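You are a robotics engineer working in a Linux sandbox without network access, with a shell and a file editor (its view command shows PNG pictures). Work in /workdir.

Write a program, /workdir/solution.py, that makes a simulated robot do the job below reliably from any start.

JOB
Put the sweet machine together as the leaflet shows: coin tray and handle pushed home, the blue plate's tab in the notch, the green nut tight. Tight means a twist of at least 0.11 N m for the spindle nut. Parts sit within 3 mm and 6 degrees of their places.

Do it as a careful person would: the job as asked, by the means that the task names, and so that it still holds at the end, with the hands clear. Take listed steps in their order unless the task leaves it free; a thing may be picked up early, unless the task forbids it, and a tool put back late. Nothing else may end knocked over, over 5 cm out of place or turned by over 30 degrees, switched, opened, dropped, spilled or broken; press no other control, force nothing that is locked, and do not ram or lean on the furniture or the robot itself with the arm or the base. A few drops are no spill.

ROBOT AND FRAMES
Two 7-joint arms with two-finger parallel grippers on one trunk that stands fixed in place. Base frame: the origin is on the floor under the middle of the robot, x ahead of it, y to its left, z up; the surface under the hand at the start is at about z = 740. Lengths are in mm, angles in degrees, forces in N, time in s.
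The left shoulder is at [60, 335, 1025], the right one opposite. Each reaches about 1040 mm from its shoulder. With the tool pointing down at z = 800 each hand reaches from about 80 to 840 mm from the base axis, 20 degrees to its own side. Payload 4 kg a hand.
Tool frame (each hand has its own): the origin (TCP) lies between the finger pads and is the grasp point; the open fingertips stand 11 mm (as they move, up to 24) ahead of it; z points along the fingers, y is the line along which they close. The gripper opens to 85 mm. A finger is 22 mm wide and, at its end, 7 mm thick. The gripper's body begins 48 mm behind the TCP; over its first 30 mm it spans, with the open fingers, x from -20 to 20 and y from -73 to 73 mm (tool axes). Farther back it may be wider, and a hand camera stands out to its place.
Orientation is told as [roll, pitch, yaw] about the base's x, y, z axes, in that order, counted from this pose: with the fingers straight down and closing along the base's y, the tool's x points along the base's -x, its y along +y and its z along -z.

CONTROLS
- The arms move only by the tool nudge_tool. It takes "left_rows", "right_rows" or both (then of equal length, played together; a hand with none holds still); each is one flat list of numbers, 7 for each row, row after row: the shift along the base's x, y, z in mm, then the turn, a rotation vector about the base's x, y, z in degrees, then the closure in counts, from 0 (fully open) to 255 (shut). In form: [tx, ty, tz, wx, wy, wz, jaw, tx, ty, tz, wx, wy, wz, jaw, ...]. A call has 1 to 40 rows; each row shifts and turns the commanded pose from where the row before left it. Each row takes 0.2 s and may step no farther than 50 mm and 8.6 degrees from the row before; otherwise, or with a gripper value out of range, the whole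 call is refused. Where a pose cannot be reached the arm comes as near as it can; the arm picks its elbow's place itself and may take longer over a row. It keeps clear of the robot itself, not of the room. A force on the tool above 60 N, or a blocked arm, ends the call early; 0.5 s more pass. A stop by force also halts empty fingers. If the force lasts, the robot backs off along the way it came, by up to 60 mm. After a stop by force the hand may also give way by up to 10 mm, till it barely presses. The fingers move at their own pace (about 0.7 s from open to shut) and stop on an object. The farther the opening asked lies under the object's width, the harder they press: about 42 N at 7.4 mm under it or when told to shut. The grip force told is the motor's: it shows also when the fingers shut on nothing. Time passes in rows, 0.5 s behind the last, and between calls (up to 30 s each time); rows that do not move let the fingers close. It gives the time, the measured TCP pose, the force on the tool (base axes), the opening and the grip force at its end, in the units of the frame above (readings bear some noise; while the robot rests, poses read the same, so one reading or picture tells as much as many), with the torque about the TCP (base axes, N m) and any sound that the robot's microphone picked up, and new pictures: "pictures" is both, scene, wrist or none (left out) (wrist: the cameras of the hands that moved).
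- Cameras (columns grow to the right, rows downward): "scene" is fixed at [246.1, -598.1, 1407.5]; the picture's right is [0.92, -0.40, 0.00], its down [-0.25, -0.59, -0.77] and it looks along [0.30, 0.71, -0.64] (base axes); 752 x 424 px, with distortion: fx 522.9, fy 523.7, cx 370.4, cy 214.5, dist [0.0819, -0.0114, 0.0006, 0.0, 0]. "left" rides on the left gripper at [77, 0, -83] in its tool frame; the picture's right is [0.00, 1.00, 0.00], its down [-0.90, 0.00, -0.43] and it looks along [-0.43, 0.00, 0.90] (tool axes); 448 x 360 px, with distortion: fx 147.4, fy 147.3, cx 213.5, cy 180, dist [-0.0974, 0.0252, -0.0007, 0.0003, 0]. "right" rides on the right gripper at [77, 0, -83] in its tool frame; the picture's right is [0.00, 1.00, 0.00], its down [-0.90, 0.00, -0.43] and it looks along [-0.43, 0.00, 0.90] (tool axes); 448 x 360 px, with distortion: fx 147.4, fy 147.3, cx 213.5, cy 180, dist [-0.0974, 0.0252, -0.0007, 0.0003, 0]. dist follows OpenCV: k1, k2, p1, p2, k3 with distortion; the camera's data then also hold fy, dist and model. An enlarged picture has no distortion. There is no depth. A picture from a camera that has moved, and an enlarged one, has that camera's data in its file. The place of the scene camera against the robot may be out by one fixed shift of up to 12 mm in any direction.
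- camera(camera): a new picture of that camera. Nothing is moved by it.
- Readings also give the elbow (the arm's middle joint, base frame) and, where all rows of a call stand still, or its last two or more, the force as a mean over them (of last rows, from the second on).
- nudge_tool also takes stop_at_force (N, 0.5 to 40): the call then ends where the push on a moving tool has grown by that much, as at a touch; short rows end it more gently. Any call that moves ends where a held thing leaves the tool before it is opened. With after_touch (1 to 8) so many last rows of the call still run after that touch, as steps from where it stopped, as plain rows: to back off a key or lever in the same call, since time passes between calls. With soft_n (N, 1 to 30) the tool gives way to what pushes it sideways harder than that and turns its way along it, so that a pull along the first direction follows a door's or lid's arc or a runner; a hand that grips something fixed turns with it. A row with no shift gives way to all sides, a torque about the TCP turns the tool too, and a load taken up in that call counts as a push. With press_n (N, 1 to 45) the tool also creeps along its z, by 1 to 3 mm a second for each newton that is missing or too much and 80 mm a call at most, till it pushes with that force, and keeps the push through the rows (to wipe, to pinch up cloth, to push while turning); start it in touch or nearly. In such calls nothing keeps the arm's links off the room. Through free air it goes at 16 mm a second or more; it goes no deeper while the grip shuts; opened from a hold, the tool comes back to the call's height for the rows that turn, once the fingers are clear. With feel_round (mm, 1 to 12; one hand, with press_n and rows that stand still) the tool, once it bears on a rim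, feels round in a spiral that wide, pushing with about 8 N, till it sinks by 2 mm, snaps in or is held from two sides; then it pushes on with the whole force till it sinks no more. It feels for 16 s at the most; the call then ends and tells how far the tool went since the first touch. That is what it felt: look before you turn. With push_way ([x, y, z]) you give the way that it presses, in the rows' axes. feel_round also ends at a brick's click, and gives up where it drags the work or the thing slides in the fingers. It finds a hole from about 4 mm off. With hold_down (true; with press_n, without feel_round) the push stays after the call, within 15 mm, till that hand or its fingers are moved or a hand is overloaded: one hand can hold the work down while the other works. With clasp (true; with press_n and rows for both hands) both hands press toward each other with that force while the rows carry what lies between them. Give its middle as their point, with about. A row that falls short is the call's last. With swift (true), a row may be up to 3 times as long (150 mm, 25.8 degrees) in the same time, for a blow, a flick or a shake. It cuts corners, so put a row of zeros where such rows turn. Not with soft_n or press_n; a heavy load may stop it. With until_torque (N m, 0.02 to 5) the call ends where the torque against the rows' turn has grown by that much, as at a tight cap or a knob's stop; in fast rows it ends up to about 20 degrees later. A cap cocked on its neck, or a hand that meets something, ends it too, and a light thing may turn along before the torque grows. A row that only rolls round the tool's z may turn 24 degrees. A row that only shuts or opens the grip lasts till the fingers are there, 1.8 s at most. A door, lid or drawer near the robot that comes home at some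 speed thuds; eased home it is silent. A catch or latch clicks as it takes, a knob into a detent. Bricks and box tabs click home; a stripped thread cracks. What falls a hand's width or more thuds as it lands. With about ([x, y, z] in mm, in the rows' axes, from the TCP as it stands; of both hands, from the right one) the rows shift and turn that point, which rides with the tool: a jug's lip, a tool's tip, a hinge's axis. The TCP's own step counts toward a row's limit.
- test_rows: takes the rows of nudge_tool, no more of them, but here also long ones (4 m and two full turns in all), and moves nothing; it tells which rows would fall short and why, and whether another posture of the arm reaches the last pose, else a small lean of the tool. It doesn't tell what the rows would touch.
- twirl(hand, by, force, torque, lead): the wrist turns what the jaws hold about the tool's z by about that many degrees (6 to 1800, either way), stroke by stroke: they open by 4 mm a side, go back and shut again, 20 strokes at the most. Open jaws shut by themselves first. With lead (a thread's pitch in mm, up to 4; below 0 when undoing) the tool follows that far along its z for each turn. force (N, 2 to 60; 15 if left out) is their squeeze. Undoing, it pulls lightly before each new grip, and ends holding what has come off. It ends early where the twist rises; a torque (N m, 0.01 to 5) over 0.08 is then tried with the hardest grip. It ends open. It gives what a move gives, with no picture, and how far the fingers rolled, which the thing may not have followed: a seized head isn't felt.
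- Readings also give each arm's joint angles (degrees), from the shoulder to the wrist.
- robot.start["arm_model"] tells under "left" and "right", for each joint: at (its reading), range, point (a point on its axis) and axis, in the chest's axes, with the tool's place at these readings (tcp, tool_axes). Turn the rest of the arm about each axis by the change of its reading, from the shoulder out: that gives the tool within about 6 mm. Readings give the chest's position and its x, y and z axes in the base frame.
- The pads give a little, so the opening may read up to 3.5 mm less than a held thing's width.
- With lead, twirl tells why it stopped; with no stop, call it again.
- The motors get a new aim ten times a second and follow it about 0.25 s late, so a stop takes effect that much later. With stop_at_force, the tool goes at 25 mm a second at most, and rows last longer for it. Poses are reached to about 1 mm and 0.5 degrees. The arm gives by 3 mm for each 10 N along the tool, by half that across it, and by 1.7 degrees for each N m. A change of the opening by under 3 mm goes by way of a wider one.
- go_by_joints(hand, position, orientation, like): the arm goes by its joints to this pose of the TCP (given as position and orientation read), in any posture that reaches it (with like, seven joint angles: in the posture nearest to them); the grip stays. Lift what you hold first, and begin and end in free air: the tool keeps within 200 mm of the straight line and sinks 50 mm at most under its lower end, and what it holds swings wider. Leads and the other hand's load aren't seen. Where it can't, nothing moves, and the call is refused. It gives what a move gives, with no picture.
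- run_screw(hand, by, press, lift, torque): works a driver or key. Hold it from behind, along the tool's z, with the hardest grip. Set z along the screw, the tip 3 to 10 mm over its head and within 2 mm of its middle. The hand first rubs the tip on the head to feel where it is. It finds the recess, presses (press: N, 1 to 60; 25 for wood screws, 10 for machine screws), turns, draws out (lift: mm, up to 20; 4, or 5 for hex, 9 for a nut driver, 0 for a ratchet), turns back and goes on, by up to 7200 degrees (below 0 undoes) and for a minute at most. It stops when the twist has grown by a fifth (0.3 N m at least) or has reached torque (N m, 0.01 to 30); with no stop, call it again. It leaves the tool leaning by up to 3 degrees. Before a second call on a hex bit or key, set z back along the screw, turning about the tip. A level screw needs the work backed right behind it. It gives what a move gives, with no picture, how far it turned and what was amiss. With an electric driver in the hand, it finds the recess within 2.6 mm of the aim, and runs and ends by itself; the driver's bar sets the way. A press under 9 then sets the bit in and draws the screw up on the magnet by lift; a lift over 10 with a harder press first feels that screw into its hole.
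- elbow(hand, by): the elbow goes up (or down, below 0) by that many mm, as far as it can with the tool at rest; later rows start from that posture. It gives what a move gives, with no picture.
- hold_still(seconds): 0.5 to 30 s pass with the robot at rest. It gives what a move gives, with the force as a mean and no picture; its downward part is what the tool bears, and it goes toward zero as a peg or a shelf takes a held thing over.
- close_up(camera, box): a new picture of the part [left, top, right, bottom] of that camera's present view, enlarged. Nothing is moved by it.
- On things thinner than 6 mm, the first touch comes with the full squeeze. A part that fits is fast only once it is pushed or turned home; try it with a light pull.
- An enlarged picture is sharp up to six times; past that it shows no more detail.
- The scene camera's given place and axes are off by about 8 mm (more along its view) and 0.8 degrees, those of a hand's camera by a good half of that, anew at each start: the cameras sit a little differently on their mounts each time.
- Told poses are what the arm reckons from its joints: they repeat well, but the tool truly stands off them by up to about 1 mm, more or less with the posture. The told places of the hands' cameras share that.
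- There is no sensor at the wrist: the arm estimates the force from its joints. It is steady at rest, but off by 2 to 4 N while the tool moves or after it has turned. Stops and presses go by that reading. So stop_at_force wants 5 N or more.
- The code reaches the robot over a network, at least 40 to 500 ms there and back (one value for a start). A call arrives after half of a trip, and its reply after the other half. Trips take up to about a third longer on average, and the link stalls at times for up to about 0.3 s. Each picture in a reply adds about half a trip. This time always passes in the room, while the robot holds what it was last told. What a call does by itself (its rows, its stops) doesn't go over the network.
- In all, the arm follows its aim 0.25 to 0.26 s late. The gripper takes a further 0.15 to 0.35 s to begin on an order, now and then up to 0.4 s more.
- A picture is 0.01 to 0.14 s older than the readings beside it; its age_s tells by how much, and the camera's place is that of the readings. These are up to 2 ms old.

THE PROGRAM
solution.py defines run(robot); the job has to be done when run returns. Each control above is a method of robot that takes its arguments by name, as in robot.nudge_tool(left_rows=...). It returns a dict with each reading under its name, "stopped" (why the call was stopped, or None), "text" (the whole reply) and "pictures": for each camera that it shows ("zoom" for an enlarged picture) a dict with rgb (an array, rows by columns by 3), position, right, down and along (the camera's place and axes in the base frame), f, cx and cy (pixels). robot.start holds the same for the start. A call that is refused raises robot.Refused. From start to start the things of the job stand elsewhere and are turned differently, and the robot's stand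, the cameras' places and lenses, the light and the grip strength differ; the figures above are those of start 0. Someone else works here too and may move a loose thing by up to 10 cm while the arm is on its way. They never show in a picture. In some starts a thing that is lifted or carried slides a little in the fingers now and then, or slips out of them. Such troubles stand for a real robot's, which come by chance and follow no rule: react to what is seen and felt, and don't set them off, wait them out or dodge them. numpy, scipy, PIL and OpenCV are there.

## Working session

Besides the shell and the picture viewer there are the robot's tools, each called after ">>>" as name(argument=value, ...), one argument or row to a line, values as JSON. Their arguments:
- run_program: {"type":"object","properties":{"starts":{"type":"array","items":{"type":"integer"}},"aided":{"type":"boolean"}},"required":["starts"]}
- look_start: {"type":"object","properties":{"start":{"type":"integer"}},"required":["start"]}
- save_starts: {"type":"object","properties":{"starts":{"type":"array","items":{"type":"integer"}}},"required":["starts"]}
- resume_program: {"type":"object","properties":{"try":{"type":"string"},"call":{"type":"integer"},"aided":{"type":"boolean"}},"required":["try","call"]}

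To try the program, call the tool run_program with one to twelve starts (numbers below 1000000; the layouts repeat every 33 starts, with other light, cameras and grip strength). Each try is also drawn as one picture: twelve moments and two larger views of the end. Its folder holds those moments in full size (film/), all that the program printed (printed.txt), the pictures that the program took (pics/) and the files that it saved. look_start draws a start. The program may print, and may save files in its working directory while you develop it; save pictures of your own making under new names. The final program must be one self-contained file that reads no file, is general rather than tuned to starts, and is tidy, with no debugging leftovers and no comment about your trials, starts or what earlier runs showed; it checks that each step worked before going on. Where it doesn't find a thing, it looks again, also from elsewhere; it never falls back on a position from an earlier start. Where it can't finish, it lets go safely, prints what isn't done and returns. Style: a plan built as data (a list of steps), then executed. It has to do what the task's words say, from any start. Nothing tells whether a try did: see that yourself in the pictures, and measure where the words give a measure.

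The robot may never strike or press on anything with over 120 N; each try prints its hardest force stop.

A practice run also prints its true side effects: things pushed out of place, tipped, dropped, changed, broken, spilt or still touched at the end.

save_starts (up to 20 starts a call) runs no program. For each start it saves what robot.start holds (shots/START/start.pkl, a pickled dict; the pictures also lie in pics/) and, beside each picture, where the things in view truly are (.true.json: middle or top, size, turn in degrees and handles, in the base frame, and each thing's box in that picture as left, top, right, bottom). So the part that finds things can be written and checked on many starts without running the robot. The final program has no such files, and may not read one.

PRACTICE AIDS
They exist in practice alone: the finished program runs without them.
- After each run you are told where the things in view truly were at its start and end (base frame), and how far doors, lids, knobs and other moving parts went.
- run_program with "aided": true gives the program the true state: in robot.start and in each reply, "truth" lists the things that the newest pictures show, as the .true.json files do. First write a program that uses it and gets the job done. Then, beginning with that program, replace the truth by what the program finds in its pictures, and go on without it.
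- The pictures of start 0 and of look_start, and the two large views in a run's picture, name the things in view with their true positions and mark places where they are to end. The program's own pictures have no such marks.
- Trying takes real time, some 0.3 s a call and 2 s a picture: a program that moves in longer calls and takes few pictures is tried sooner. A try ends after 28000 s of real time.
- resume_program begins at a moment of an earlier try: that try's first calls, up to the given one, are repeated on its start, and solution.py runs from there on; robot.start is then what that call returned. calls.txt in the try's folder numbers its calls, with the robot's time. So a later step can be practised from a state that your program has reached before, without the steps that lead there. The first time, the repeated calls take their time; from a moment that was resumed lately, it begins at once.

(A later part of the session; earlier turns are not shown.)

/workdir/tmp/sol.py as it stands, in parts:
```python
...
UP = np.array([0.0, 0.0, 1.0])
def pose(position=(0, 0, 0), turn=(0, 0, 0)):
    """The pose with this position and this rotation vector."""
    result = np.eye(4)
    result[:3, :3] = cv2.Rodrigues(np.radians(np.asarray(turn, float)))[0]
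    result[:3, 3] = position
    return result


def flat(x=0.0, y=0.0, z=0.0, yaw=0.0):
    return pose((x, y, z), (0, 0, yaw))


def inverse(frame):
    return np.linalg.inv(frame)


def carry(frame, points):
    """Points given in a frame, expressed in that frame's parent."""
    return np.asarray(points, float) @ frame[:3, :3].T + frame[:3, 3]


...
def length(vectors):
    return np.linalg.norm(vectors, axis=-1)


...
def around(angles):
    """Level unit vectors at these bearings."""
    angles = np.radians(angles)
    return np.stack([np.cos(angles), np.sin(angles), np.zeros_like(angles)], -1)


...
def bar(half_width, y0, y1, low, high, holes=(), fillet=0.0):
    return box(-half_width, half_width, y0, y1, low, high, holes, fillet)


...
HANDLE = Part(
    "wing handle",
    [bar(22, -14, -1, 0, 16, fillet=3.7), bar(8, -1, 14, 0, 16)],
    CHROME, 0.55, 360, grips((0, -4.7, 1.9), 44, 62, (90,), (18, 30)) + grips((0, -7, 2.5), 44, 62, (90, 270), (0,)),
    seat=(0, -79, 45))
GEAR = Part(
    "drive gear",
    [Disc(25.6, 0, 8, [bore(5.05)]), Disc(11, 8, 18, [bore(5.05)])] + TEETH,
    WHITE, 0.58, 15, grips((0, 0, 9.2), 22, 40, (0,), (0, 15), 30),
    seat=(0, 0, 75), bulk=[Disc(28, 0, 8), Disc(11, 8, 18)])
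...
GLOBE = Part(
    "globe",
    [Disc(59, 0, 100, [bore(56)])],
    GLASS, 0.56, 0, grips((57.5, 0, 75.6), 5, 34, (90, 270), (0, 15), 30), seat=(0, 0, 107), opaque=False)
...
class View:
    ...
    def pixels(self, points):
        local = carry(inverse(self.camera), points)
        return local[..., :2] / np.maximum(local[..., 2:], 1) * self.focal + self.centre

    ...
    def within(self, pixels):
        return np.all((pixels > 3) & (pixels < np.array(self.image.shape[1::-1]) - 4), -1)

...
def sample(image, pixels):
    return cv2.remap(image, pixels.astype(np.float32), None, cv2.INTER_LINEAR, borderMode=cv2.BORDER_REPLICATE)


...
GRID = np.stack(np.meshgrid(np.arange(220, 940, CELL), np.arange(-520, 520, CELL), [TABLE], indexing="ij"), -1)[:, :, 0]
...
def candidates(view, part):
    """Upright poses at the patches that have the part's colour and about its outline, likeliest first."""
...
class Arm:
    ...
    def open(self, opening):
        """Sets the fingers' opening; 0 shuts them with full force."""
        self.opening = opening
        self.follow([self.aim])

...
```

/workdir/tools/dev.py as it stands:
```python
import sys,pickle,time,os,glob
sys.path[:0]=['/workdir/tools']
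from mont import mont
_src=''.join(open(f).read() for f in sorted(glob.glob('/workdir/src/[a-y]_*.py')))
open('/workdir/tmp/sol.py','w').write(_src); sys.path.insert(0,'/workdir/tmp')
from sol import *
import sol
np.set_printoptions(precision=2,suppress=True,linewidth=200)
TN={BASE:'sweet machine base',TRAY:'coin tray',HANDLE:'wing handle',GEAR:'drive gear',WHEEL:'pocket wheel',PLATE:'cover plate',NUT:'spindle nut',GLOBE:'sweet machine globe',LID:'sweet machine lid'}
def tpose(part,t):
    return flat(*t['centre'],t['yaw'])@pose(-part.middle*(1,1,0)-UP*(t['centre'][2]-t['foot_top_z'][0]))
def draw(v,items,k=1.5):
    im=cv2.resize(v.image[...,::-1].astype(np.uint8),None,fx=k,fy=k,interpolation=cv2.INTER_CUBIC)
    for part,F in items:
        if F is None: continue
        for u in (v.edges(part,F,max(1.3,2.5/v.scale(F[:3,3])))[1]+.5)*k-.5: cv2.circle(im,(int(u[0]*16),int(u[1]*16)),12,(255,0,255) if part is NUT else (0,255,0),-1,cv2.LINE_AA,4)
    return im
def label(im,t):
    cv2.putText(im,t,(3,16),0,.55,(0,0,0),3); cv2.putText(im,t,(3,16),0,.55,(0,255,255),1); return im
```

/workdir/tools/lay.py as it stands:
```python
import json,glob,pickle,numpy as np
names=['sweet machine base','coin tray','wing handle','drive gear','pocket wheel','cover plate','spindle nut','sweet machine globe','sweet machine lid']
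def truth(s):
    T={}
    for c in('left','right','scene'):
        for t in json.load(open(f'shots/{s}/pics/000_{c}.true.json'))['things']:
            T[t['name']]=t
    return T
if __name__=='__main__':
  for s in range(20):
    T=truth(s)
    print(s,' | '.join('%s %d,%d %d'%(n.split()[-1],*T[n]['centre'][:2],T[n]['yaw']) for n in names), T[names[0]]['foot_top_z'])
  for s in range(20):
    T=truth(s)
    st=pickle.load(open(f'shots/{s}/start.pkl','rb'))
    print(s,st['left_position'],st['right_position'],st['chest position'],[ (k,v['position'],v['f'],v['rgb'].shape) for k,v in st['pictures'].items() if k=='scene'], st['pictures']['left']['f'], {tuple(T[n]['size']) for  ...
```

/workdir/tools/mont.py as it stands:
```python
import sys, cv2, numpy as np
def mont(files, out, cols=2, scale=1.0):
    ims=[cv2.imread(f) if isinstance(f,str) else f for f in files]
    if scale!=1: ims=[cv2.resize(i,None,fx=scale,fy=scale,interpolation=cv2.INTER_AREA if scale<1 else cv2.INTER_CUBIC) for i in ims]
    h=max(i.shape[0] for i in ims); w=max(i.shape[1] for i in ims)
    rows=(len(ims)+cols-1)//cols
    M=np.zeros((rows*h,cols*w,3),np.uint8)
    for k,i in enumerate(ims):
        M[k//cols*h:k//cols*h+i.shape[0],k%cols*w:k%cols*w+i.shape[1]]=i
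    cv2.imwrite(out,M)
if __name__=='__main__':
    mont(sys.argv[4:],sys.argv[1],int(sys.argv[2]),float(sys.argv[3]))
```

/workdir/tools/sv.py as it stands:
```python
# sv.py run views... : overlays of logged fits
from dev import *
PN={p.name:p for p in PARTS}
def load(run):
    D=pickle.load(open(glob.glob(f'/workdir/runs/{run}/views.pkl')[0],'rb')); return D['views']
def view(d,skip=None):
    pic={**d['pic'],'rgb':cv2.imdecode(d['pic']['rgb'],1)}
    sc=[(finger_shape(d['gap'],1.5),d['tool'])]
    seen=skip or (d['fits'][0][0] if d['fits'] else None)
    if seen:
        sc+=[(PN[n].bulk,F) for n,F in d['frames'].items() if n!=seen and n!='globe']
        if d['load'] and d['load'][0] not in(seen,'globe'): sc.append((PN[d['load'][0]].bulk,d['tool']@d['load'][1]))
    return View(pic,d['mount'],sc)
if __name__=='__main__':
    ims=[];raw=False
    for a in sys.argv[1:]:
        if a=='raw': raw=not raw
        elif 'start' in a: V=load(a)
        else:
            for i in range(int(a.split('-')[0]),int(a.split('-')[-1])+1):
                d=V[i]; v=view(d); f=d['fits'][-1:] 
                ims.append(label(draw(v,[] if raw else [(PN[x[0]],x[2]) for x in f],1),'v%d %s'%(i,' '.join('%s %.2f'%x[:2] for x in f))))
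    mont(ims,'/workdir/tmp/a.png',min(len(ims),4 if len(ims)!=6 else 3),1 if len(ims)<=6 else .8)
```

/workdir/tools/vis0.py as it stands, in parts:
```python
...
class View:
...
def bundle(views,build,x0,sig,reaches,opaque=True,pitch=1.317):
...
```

```bash
cd /workdir && cat > tools/tr.sh <<'E'
#!/bin/bash
# tr.sh run t0 t1 [q]: part of a trace
awk -v a=$2 -v b=$3 '$1>=a && $1<=b' /workdir/runs/$1/trace.txt | grep -v "> measure\|< measure\|> travel\|> offset" | cut -c1-7,13- | sed -E "s/ +/ /g; s/the commanded pose.*//; s/the force on the tool changed by.*/FORCE/; s/'stop_at_force': /saf/; s/-0\.0/0/g; s/\.0([] ])/\1/g" | if [ -z "$4" ]; then sed -E 's/ q \[[^]]*\]//'; else cat; fi | cut -c1-210
E
chmod +x tools/tr.sh; tools/tr.sh 024_start0 113 170 | grep -v FIT.v4; python3 tools/sv.py 024_start0 37 44 48 49 52 53 55 56 024_start9 10 16 18 24
```

```text
 113.5 96 . n l 14 [48.1 -302.3 -230.4] -> [450.3 28.2 822.2] [0.1 0.1 -117.3] F [-1 -6 1] Tz 06 g 62.4 
 114.8 98 . n l 3 [-0.2 -0.7 -20] -> [450.1 28.2 802.2] [0 0.1 -116.8] F [0 -7 2] Tz 07 g 62.4 
 117.2 99 . n l 9 [0 0 -35] {saf14} -> [450.1 28.4 766.7] [0.1 0.1 -116.8] F [0 0 -0] Tz 0.06 g 62.4 
 118.3 100 . n l 3 [-2.2 -1.5 -2.2] -> [448 26.6 764.4] [0 0.1 -116.8] F [0 -0 -0] Tz 0.03 g 62.4 
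 119.5 101 . n l 3 [-0.1 0.3 0.1] -> [448.1 26.6 764.5] [0 0.1 -116.8] F [0 -0 -0] Tz 0.04 g 62.4 
 120.6 102 . n l 3 [-0.2 0.3 0] -> [447.3 27.2 764.7] [0.1 -0.4 -116.8] F [-0 -1 -1] Tz 03 g 62.4 
 122.9 103 . n l 1 [0 0 0] -> [447.2 27.2 764.9] [0.1 -0.4 -116.8] F [0 -1 -1] Tz 03 g 43.9 
 122.9 103 > lift
 124.4 104 . n l 5 [0 0 12] -> [447.3 27.4 776.3] [0.1 -0.4 -116.8] F [-1 -0 -1] Tz 05 g 43.9 
 124.4 104 > put_down [376 32 740] y-90 l0.0
 127.4 106 . n l 12 [-78.9 5.1 18] -> [368.8 32.4 794.7] [-0.2 -0.2 -179.8] F [1 -1 -2] Tz 0.1 g 43.9 
 127.4 107 HELD wing handle [-2.25 0.30 3.72] [-0.1 -2.1 -0.3]
 129.7 108 . n l 8 [1.2 0.3 -27.5] {saf12} -> [369.8 33 767.3] [-0.4 2.1 179.6] F [-1 1 2] Tz 0.02 g 43.9 
 129.7 108 > let_go
 130.6 109 . n l 2 [-0.4 0.7 0.2] -> [369.1 33.6 767.5] [-0.6 1.6 179.6] F [-1 0 2] Tz 09 g 43.9 
 131.9 110 . n l 1 [0 0 0] -> [369.2 33.6 767.5] [-0.6 1.6 179.7] F [-1 1 2] Tz -0.16 g 61.6 
 133.9 111 . n l 7 [0 0 55] -> [370.1 33 822.3] [-0.6 1.6 179.6] F [-0 -1 0] Tz -0.23 g 61.6 
 133.9 112 FIT v50 wing handle 1.31 [378.1 32.6 740] y-88.8 l0 n3 TRUE d[-0.9 -1.4] y-91 l0 z740
 133.9 112 > fit_part coin tray
 133.9 112 > take coin tray .
 137.9 114 . n l 9 [-12.5 -86.3 0.5] -> [357.1 -53 823.1] [0 37.5 157.9] F [-2 -0 2] Tz 0.12 g 31.6 
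 137.9 115 FIT v51 coin tray 1.25 [409.5 -75.5 740] y-111.7 l0 n3 TRUE d[-0.7 -1.4] y-112 l0 z740
 139.4 116 . n l 3 [-1.1 -1 -20] -> [356 -53.9 802.7] [-0.1 37.4 158.4] F [0 -0 3] Tz 0.13 g 31.6 
 141.8 117 . n l 9 [0 0 -35] {saf14} -> [356.1 -54.3 767.9] [-0.1 37.4 158.4] F [-0 -0 -0] Tz 0.05 g 31.6 
 142.9 118 . n l 3 [0.1 0 -0.1] -> [356.2 -54.6 767.4] [0 38.3 158.4] F [-1 -1 -0] Tz 0.07 g 31.6 
 144 119 . n l 3 [0 0.3 0.4] -> [356.2 -54.2 768.4] [0 37.8 158] F [-2 -1 0] Tz 02 g 31.6 
 145.2 120 . n l 3 [0 -0.1 -0.6] -> [356 -53.9 767.1] [0 38.3 158.4] F [-3 0 -0] Tz 0.01 g 31.6 
 146.5 121 . n l 1 [0 0 0] -> [356 -53.9 767.1] [0 38.3 158.4] F [-2 -0 -0] Tz 07 g 10 
 146.5 121 > lift
 148.1 122 . n l 5 [0 0 12] -> [356 -53.8 779.7] [0 38.3 158.4] F [-1 0 -1] Tz -0.24 g 10 
 150.3 124 . n l 8 [49.8 62.2 65.3] -> [405.6 7.7 845.2] [-0.4 38.2 172.1] F [-2 0 0] Tz -0.14 g 10 
 150.3 125 FIT v52 base 1.18 [616.5 -19.8 740] y-97.6 l0 n3 TRUE d[-0.4 -0.6] y-98 l0 z740
 150.3 126 FIT v53 coin tray 1.30 [462.3 -0.1 815.3] y-97.6 l2.4 n1 TRUE d[-0.9 -1.1] y-98 l2 z814
 150.3 126 HELD coin tray [-1.56 0.34 1.71] [-0.1 -2.6 -0.2]
 152.5 127 . n l 4 [13.8 -1.2 -58.4] -> [419.9 7.4 786.1] [-0.4 40.8 172] F [-1 -1 -0] Tz 0.05 g 10 
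 153.9 128 . n l 4 [0 0 -12] -> [419.5 6.9 774.5] [-0.5 40.8 171.9] F [-1 -0 -0] Tz 0.09 g 10 
 155.6 129 . n l 6 [23.8 -3.2 0] -> [444 3.6 774.5] [-0.5 40.8 171.9] F [-1 1 -2] Tz -0.17 g 10 
 155.6 129 > pass_gate ((0,-84,2),(0,-68,2)) .
 155.6 130 FIT v54 coin tray 1.13 [501.9 -4.4 747.2] y-97.9 l1.3 n1 TRUE d[-0.2 -0.3] y-98 l1 z747
 155.6 130 HELD coin tray [-1.64 0.23 1.67] [-1.3 -2.3 -0.9]
 156.9 131 . n l 3 [-0.3 -1 0.6] -> [443.5 2.2 774.8] [-1.8 40.2 171.4] F [-0 -0 -2] Tz 09 g 10 
 158.1 132 . n l 3 [0.2 0.4 0.3] -> [443.8 3 774.8] [-1.8 40.2 171.4] F [0 -1 -2] Tz 0 g 10 
 159.2 133 . n l 3 [-0.1 -0.4 0.3] -> [443.8 2.9 775.8] [-2.4 40.3 171] F [-0 -1 -2] Tz 0.04 g 10 
 161 134 . n l 6 [7.9 -1.1 0] -> [447.9 2.5 774.5] [-2.7 40.5 170.8] F [-9 2 -0] Tz 09 g 10 
 162.3 135 . n l 4 [-7.9 1.1 0] -> [443.9 2.7 775.1] [-2.4 40.6 170.9] F [-0 1 -2] Tz -0.1 g 10 
 162.3 136 FIT v55 coin tray 1.13 [501.9 -4.2 747.7] y-97.7 l0.1 n1 TRUE d[-0.3 -0.2] y-97 l2 z747
 162.3 136 HELD coin tray [-1.61 0.10 1.60] [-1.4 -2.6 -1]
 163.6 137 . n l 3 [-0.3 -0.3 -0.3] -> [444 2.8 775.2] [-2.4 40.5 170.9] F [-0 1 -2] Tz 07 g 10 
 164.8 138 . n l 3 [-0.4 -0.4 -0.4] -> [442.8 2.1 775.2] [-2.4 40.5 170.9] F [-1 0 -2] Tz -0.16 g 10 
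 165.9 139 . n l 3 [0.8 0.3 -0.4] -> [444.1 2.7 775.1] [-2.4 40.5 170.9] F [-2 -0 -2] Tz 01 g 10 
```

View /workdir/tmp/a.png

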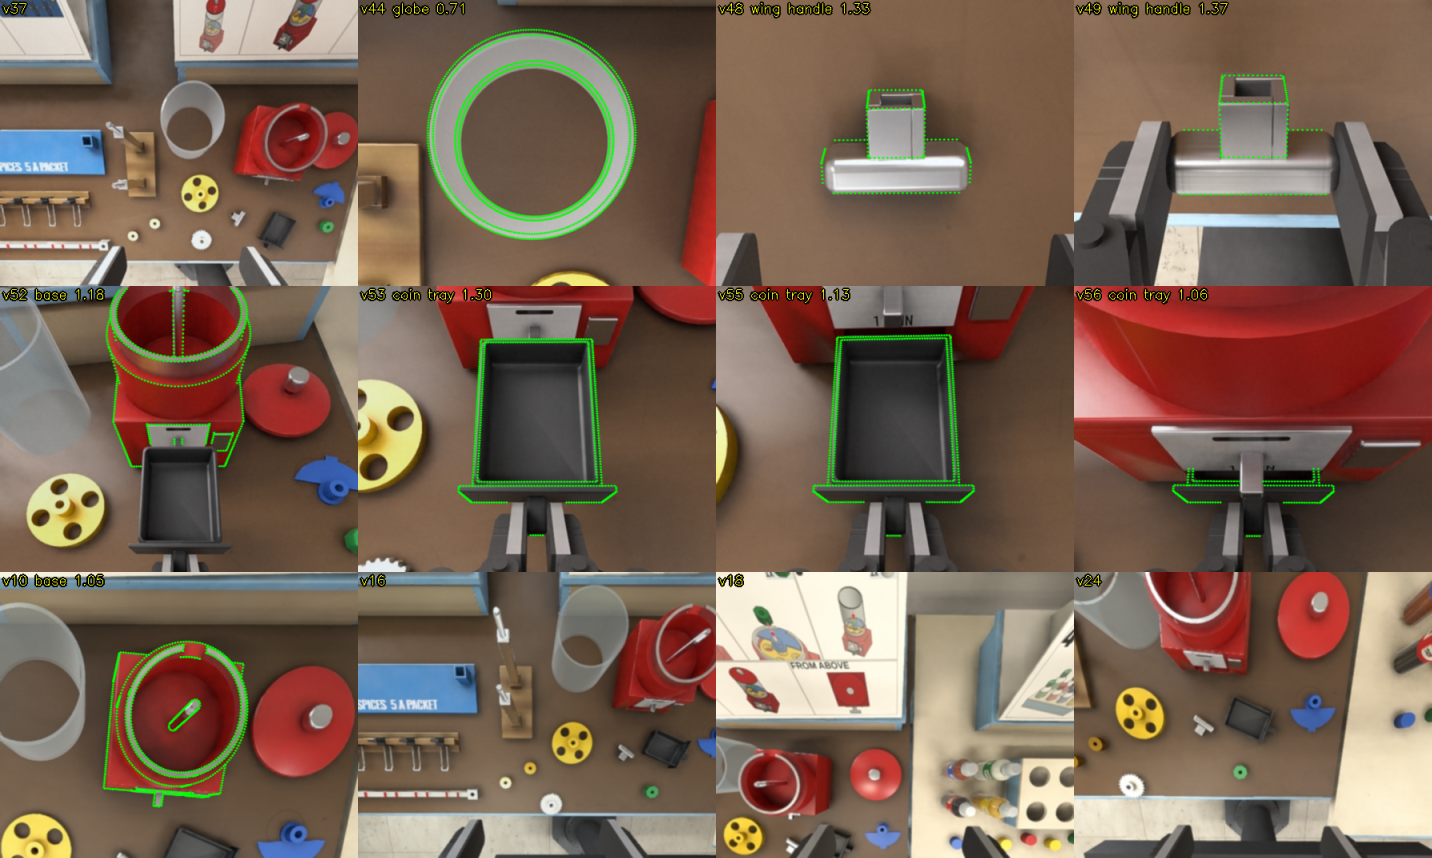

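```bash
cd /workdir && sed -i 's/ s\/-0\\.0\/0\/g;//' tools/tr.sh && tools/tr.sh 024_start0 166 200 | head -24; cat > tools/t5.py <<'E'
from sv import *
import lay
for run in sys.argv[1:]:
  V=load(run); s=int(run.split('start')[1])
  T=lay.truth(s%33)
  for i,d in enumerate(V[:48]):
    if d['pic']['f']<215 and not d['fits'] and d['pic']['cy']>270:
        v=view(d); lg=lambda P:np.log(sample(v.image,v.pixels(P))+8); f=lambda r:np.stack([r[...,1],r[...,0]-r[...,1],r[...,2]-r[...,1]],-1)
        ah=v.within(v.pixels(GRID))&(np.abs(GRID[...,0]-540)<140)&(np.abs(GRID[...,1]-50)<200); tb=np.median(f(lg(GRID))[ah],0); o=[]
        for p,P in((GEAR,18*around(np.arange(8)*45.)+8*UP),(GLOBE,57*around(np.arange(8)*45.)+50*UP)):
            F=tpose(p,T[TN[p]]); 
            if v.within(v.pixels(carry(F,P))).all(): o+=[p.name[-5:],np.median(f(lg(carry(F,P[None])))[0],0)-tb,[(round(c.score,2),int(length((c.frame-F)[:2,3]))) for c in candidates(v,p)[:2]]]
        if o: print(i,tb,*o)
E
python3 tools/t5.py 024_start0 024_start9 | sed 's/np.float64//g'
```

```text
 178.4 140 . n l 5 [0 0 0] {'press_n': 7, 'feel_round': 4} -> [523.1 -7.5 773.9] [-1.9 40.3 171.3] F [-2 -0 -1] Tz 0.08 g 10 
 182.5 141 . n l 17 [-62.2 7.6 0.9] {saf12} -> [461.2 0.1 774.9] [-2.2 40.2 171.1] F [2 0 -3] Tz -0.08 g 10 
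 185.7 142 . n l 13 [58 -7.7 -1.3] -> [517.8 -7.1 774.3] [-2.1 40.7 171.3] F [-3 0 -8] Tz -0.13 g 10 
 185.7 142 > pass_gate ((0,-8,0.70),(0,0.50,0.50)) .
 185.7 143 FIT v56 coin tray 1.06 [575.5 -14.5 746.9] y-97.7 l0.3 n1 TRUE d[-0.7 -0.5] y-97 l1 z747
 185.7 143 HELD coin tray [-1.78 0.73 1.48] [-1.6 -3 -0.8]
 186.9 144 . n l 3 [1.1 -0.1 -1.3] -> [519.4 -7.4 773.9] [-2.7 40.8 171.1] F [-1 1 -6] Tz -0.11 g 10 
 188.1 145 . n l 3 [-0.5 0.2 -0.9] -> [519.1 -7.2 773.7] [-2.1 41 171.4] F [1 1 -5] Tz -0.25 g 10 
 189.2 146 . n l 3 [-0.2 -0 -0.7] -> [518.7 -7.4 773.1] [-2.3 41.4 171.4] F [-1 -0 -2] Tz -0.05 g 10 
 190.7 147 . n l 5 [7.9 -1.1 -0.2] -> [524.2 -7.8 772.9] [-2.4 41.4 171.4] F [-5 0 -2] Tz -0.1 g 10 
 191.9 148 . n l 3 [-7.9 1.1 0.2] -> [518.3 -7.9 773.3] [-2.2 41.2 171.3] F [1 -0 -2] Tz -0.19 g 10 
 191.9 149 FIT v57 coin tray 1.10 [576.6 -15.2 746.7] y-97.4 l0.3 n1 TRUE d[-0.6 -1.2] y-97 l1 z746
 191.9 149 HELD coin tray [-1.41 0.65 1.53] [-1.3 -2.9 -0.8]
 193.2 150 . n l 3 [0.4 0.9 -0.3] -> [519 -6.4 773.4] [-2.1 41.2 170.9] F [2 1 -1] Tz -0.28 g 10 
 194.3 151 . n l 3 [-0.3 -0.6 -0.4] -> [518.4 -7.3 773.5] [-2.1 41.1 171.4] F [1 1 -1] Tz -0.22 g 10 
 195.4 152 . n l 3 [0.3 0.3 -0.5] -> [518.8 -6.3 772.3] [-2.1 41.1 171.4] F [2 1 -0] Tz -0.18 g 10 
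0 [ 4.35  0.25 -0.19]  gear [ 1.14 -0.22  0.15] [((0.28), 84), ((0.28), 4)] globe [ 0.29 -0.2   0.16] [((0.6), 6), ((0.14), 502)]
8 [ 4.47  0.24 -0.22]  gear [ 1.01 -0.26  0.22] [((0.26), 6), ((0.13), 235)] globe [ 0.4  -0.21  0.2 ] [((0.29), 388), ((0.18), 312)]
12 [ 4.55  0.23 -0.18] globe [ 0.59 -0.2   0.16] [((0.48), 10), ((0.18), 312)]
29 [ 4.55  0.26 -0.19]  gear [ 0.97 -0.26  0.19] [((0.42), 82), ((0.24), 1)] globe [ 0.29 -0.2   0.16] [((0.63), 1), ((0.14), 534)]
37 [ 4.5   0.24 -0.22]  gear [ 1.02 -0.27  0.23] [((0.26), 3), ((0.12), 286)] globe [ 0.58 -0.21  0.2 ] [((0.25), 382), ((0.18), 318)]
42 [ 4.42  0.23 -0.17] globe [ 0.6  -0.2   0.16] [((0.47), 3), ((0.17), 311)]
46 [ 4.54  0.26 -0.27]  gear [ 1.01 -0.29  0.28] [((0.3), 2), ((0.17), 266)] globe [ 0.47 -0.25  0.26] [((0.55), 2), ((0.18), 428)]
0 [ 4.48  0.19 -0.18]  gear [ 1.07 -0.18  0.12] [((0.23), 647), ((0.19), 701)]
9 [ 4.46  0.17 -0.17]  gear [ 1.04 -0.18  0.14] [((0.14), 209), ((0.14), 104)] globe [ 0.44 -0.17  0.12] [((0.48), 6), ((0.18), 304)]
15 [ 4.42  0.16 -0.12] globe [ 0.46 -0.15  0.07] [((0.54), 6), ((0.16), 253)]
16 [ 4.31  0.21 -0.22]  gear [ 1.18 -0.22  0.19] [((0.15), 292), ((0.14), 384)] globe [ 0.52 -0.21  0.17] [((0.5), 5), ((0.19), 466)]
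24 [ 4.45  0.2  -0.21]  gear [ 1.12 -0.2   0.17] [((0.2), 8), ((0.19), 209)]
27 [ 4.62  0.19 -0.18]  gear [ 0.95 -0.19  0.18] [((0.21), 647), ((0.16), 205)]
34 [ 4.5   0.17 -0.17]  gear [ 1.02 -0.18  0.14] [((0.15), 104), ((0.15), 207)] globe [ 0.43 -0.17  0.13] [((0.48), 6), ((0.18), 304)]
40 [ 4.43  0.16 -0.12] globe [ 0.46 -0.15  0.07] [((0.54), 6), ((0.16), 253)]
42 [ 4.33  0.21 -0.22]  gear [ 1.17 -0.22  0.19] [((0.16), 291), ((0.15), 382)] globe [ 0.52 -0.21  0.17] [((0.51), 5), ((0.19), 468)]
```

```bash
cd /workdir && cat > tools/t6.py <<'E'
from sv import *
V=load('024_start0'); ims=[]
for i in (48,49,50):
    d=V[i]; v=view(d); F=d['fits'][-1][2]
    if i==49: F=d['tool']@d['load'][1]
    k=3.5 if i==49 else 4.5
    im=draw(v,[(HANDLE,F)],k); c=(v.pixels(carry(F,(0,3,12)))*k).astype(int); ims.append(im[c[1]-330:c[1]+330,c[0]-300:c[0]+300])
mont(ims,'tmp/a.png',3,1)
E
python3 tools/t6.py
```

```text
(no output)
```

View /workdir/tmp/a.png

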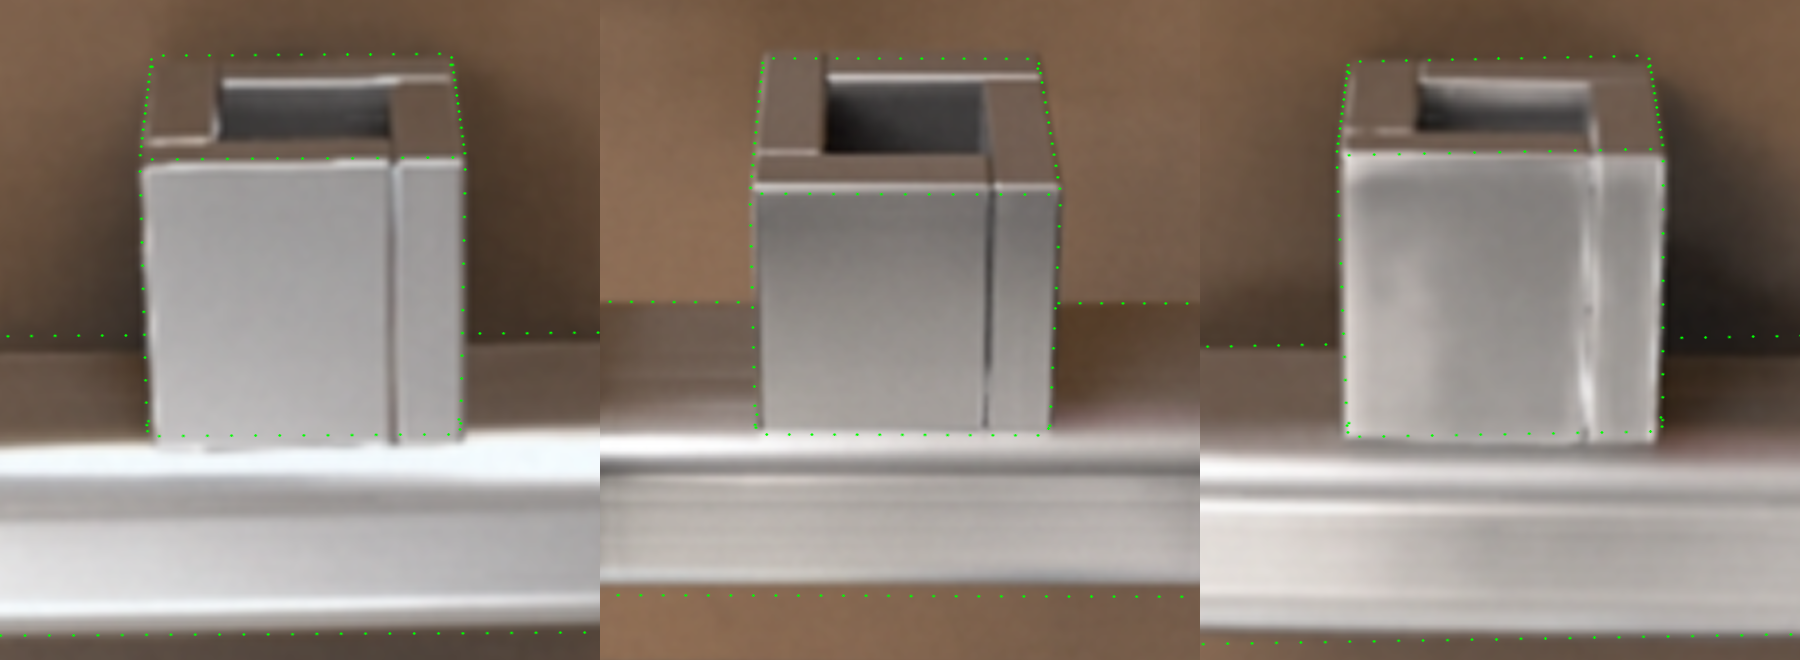

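```bash
cd /workdir && cat > tools/refine.py <<'E'
from sv import *
import vis0
def refine(items,f,d,sig=.3,opaque=True,reaches=(1,1,.7,.5,.4,.3)):
    # items: (View, frame, sigmas6)
    vs=[]
    for v,F,s in items:
        o=vis0.View.__new__(vis0.View); o.im=v.image; o.rgb=v.image.astype(np.uint8); o.f=v.focal; o.c=v.centre; o.T=v.camera; vs.append(o)
    k=len(d)
    def build(x):
        S=f(*x[:k]); return [(S,inverse(v.camera)@F@pose(x[k+6*i:k+6*i+3],x[k+6*i+3:k+6*i+6])) for i,(v,F,s) in enumerate(items)]
    x=vis0.bundle(vs,build,list(d)+[0]*6*len(vs),list(np.broadcast_to(sig,k))+[q for it in items for q in it[2]],reaches,opaque)
    print(dict(zip(f.__code__.co_varnames,x[:k].round(2).tolist()))); print(x[k:].reshape(-1,6).T[:3])
    return [vis0.draw(v,*b,opaque=opaque) for v,b in zip(vs,build(x))]
D0=pose([.7,1.37,-8.5],[.12,.15,0])
def old(run,idx): 
    L=pickle.load(open(f'/workdir/runs/{run}/log.pkl','rb')); return [View(L[i]['pic'],D0) for i in idx]
TAB=(1,1,.1,1e-4,1e-4,2)
if __name__=='__main__':
    V=load('024_start0')
    it=[(v,flat(451.7,34.2,740,-26),TAB) for v in old('004_start0',range(11,15))]+[(view(V[i]),V[i]['fits'][-1][2],TAB) for i in(48,50)]+[(view(V[49]),V[49]['tool']@V[49]['load'][1],(1,1,.2,.3,1e-4,1))]
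    def handle(y0,y1,z0,z1,fil,sw,h,end): return [bar(22,y0,y1,z0,z1,fillet=fil),bar(sw,-1.5,end,8-h,8+h)]
    ims=refine(it,handle,[-13.6,-1.4,0.3,15.7,4.5,7.9,7.9,14],[.5,.5,.3,.3,1,.3,.1,.01])
    mont([i[130:-130,220:-220] for i in ims],'tmp/a.png',4,1)
E
python3 tools/refine.py
```

```text
n 1127 inl 0.635 med 0.274
{'y0': -14.16, 'y1': -1.45, 'z0': 0.22, 'z1': 15.63, 'fil': 4.3, 'sw': 7.94, 'h': 7.83, 'end': 14.0}
[[-0.18  0.09  0.03  0.05  0.15 -0.26  0.02]
 [ 0.27  0.33  0.32  0.37  0.01  0.19  0.55]
 [ 0.01 -0.01  0.    0.02 -0.01 -0.01 -0.01]]
```

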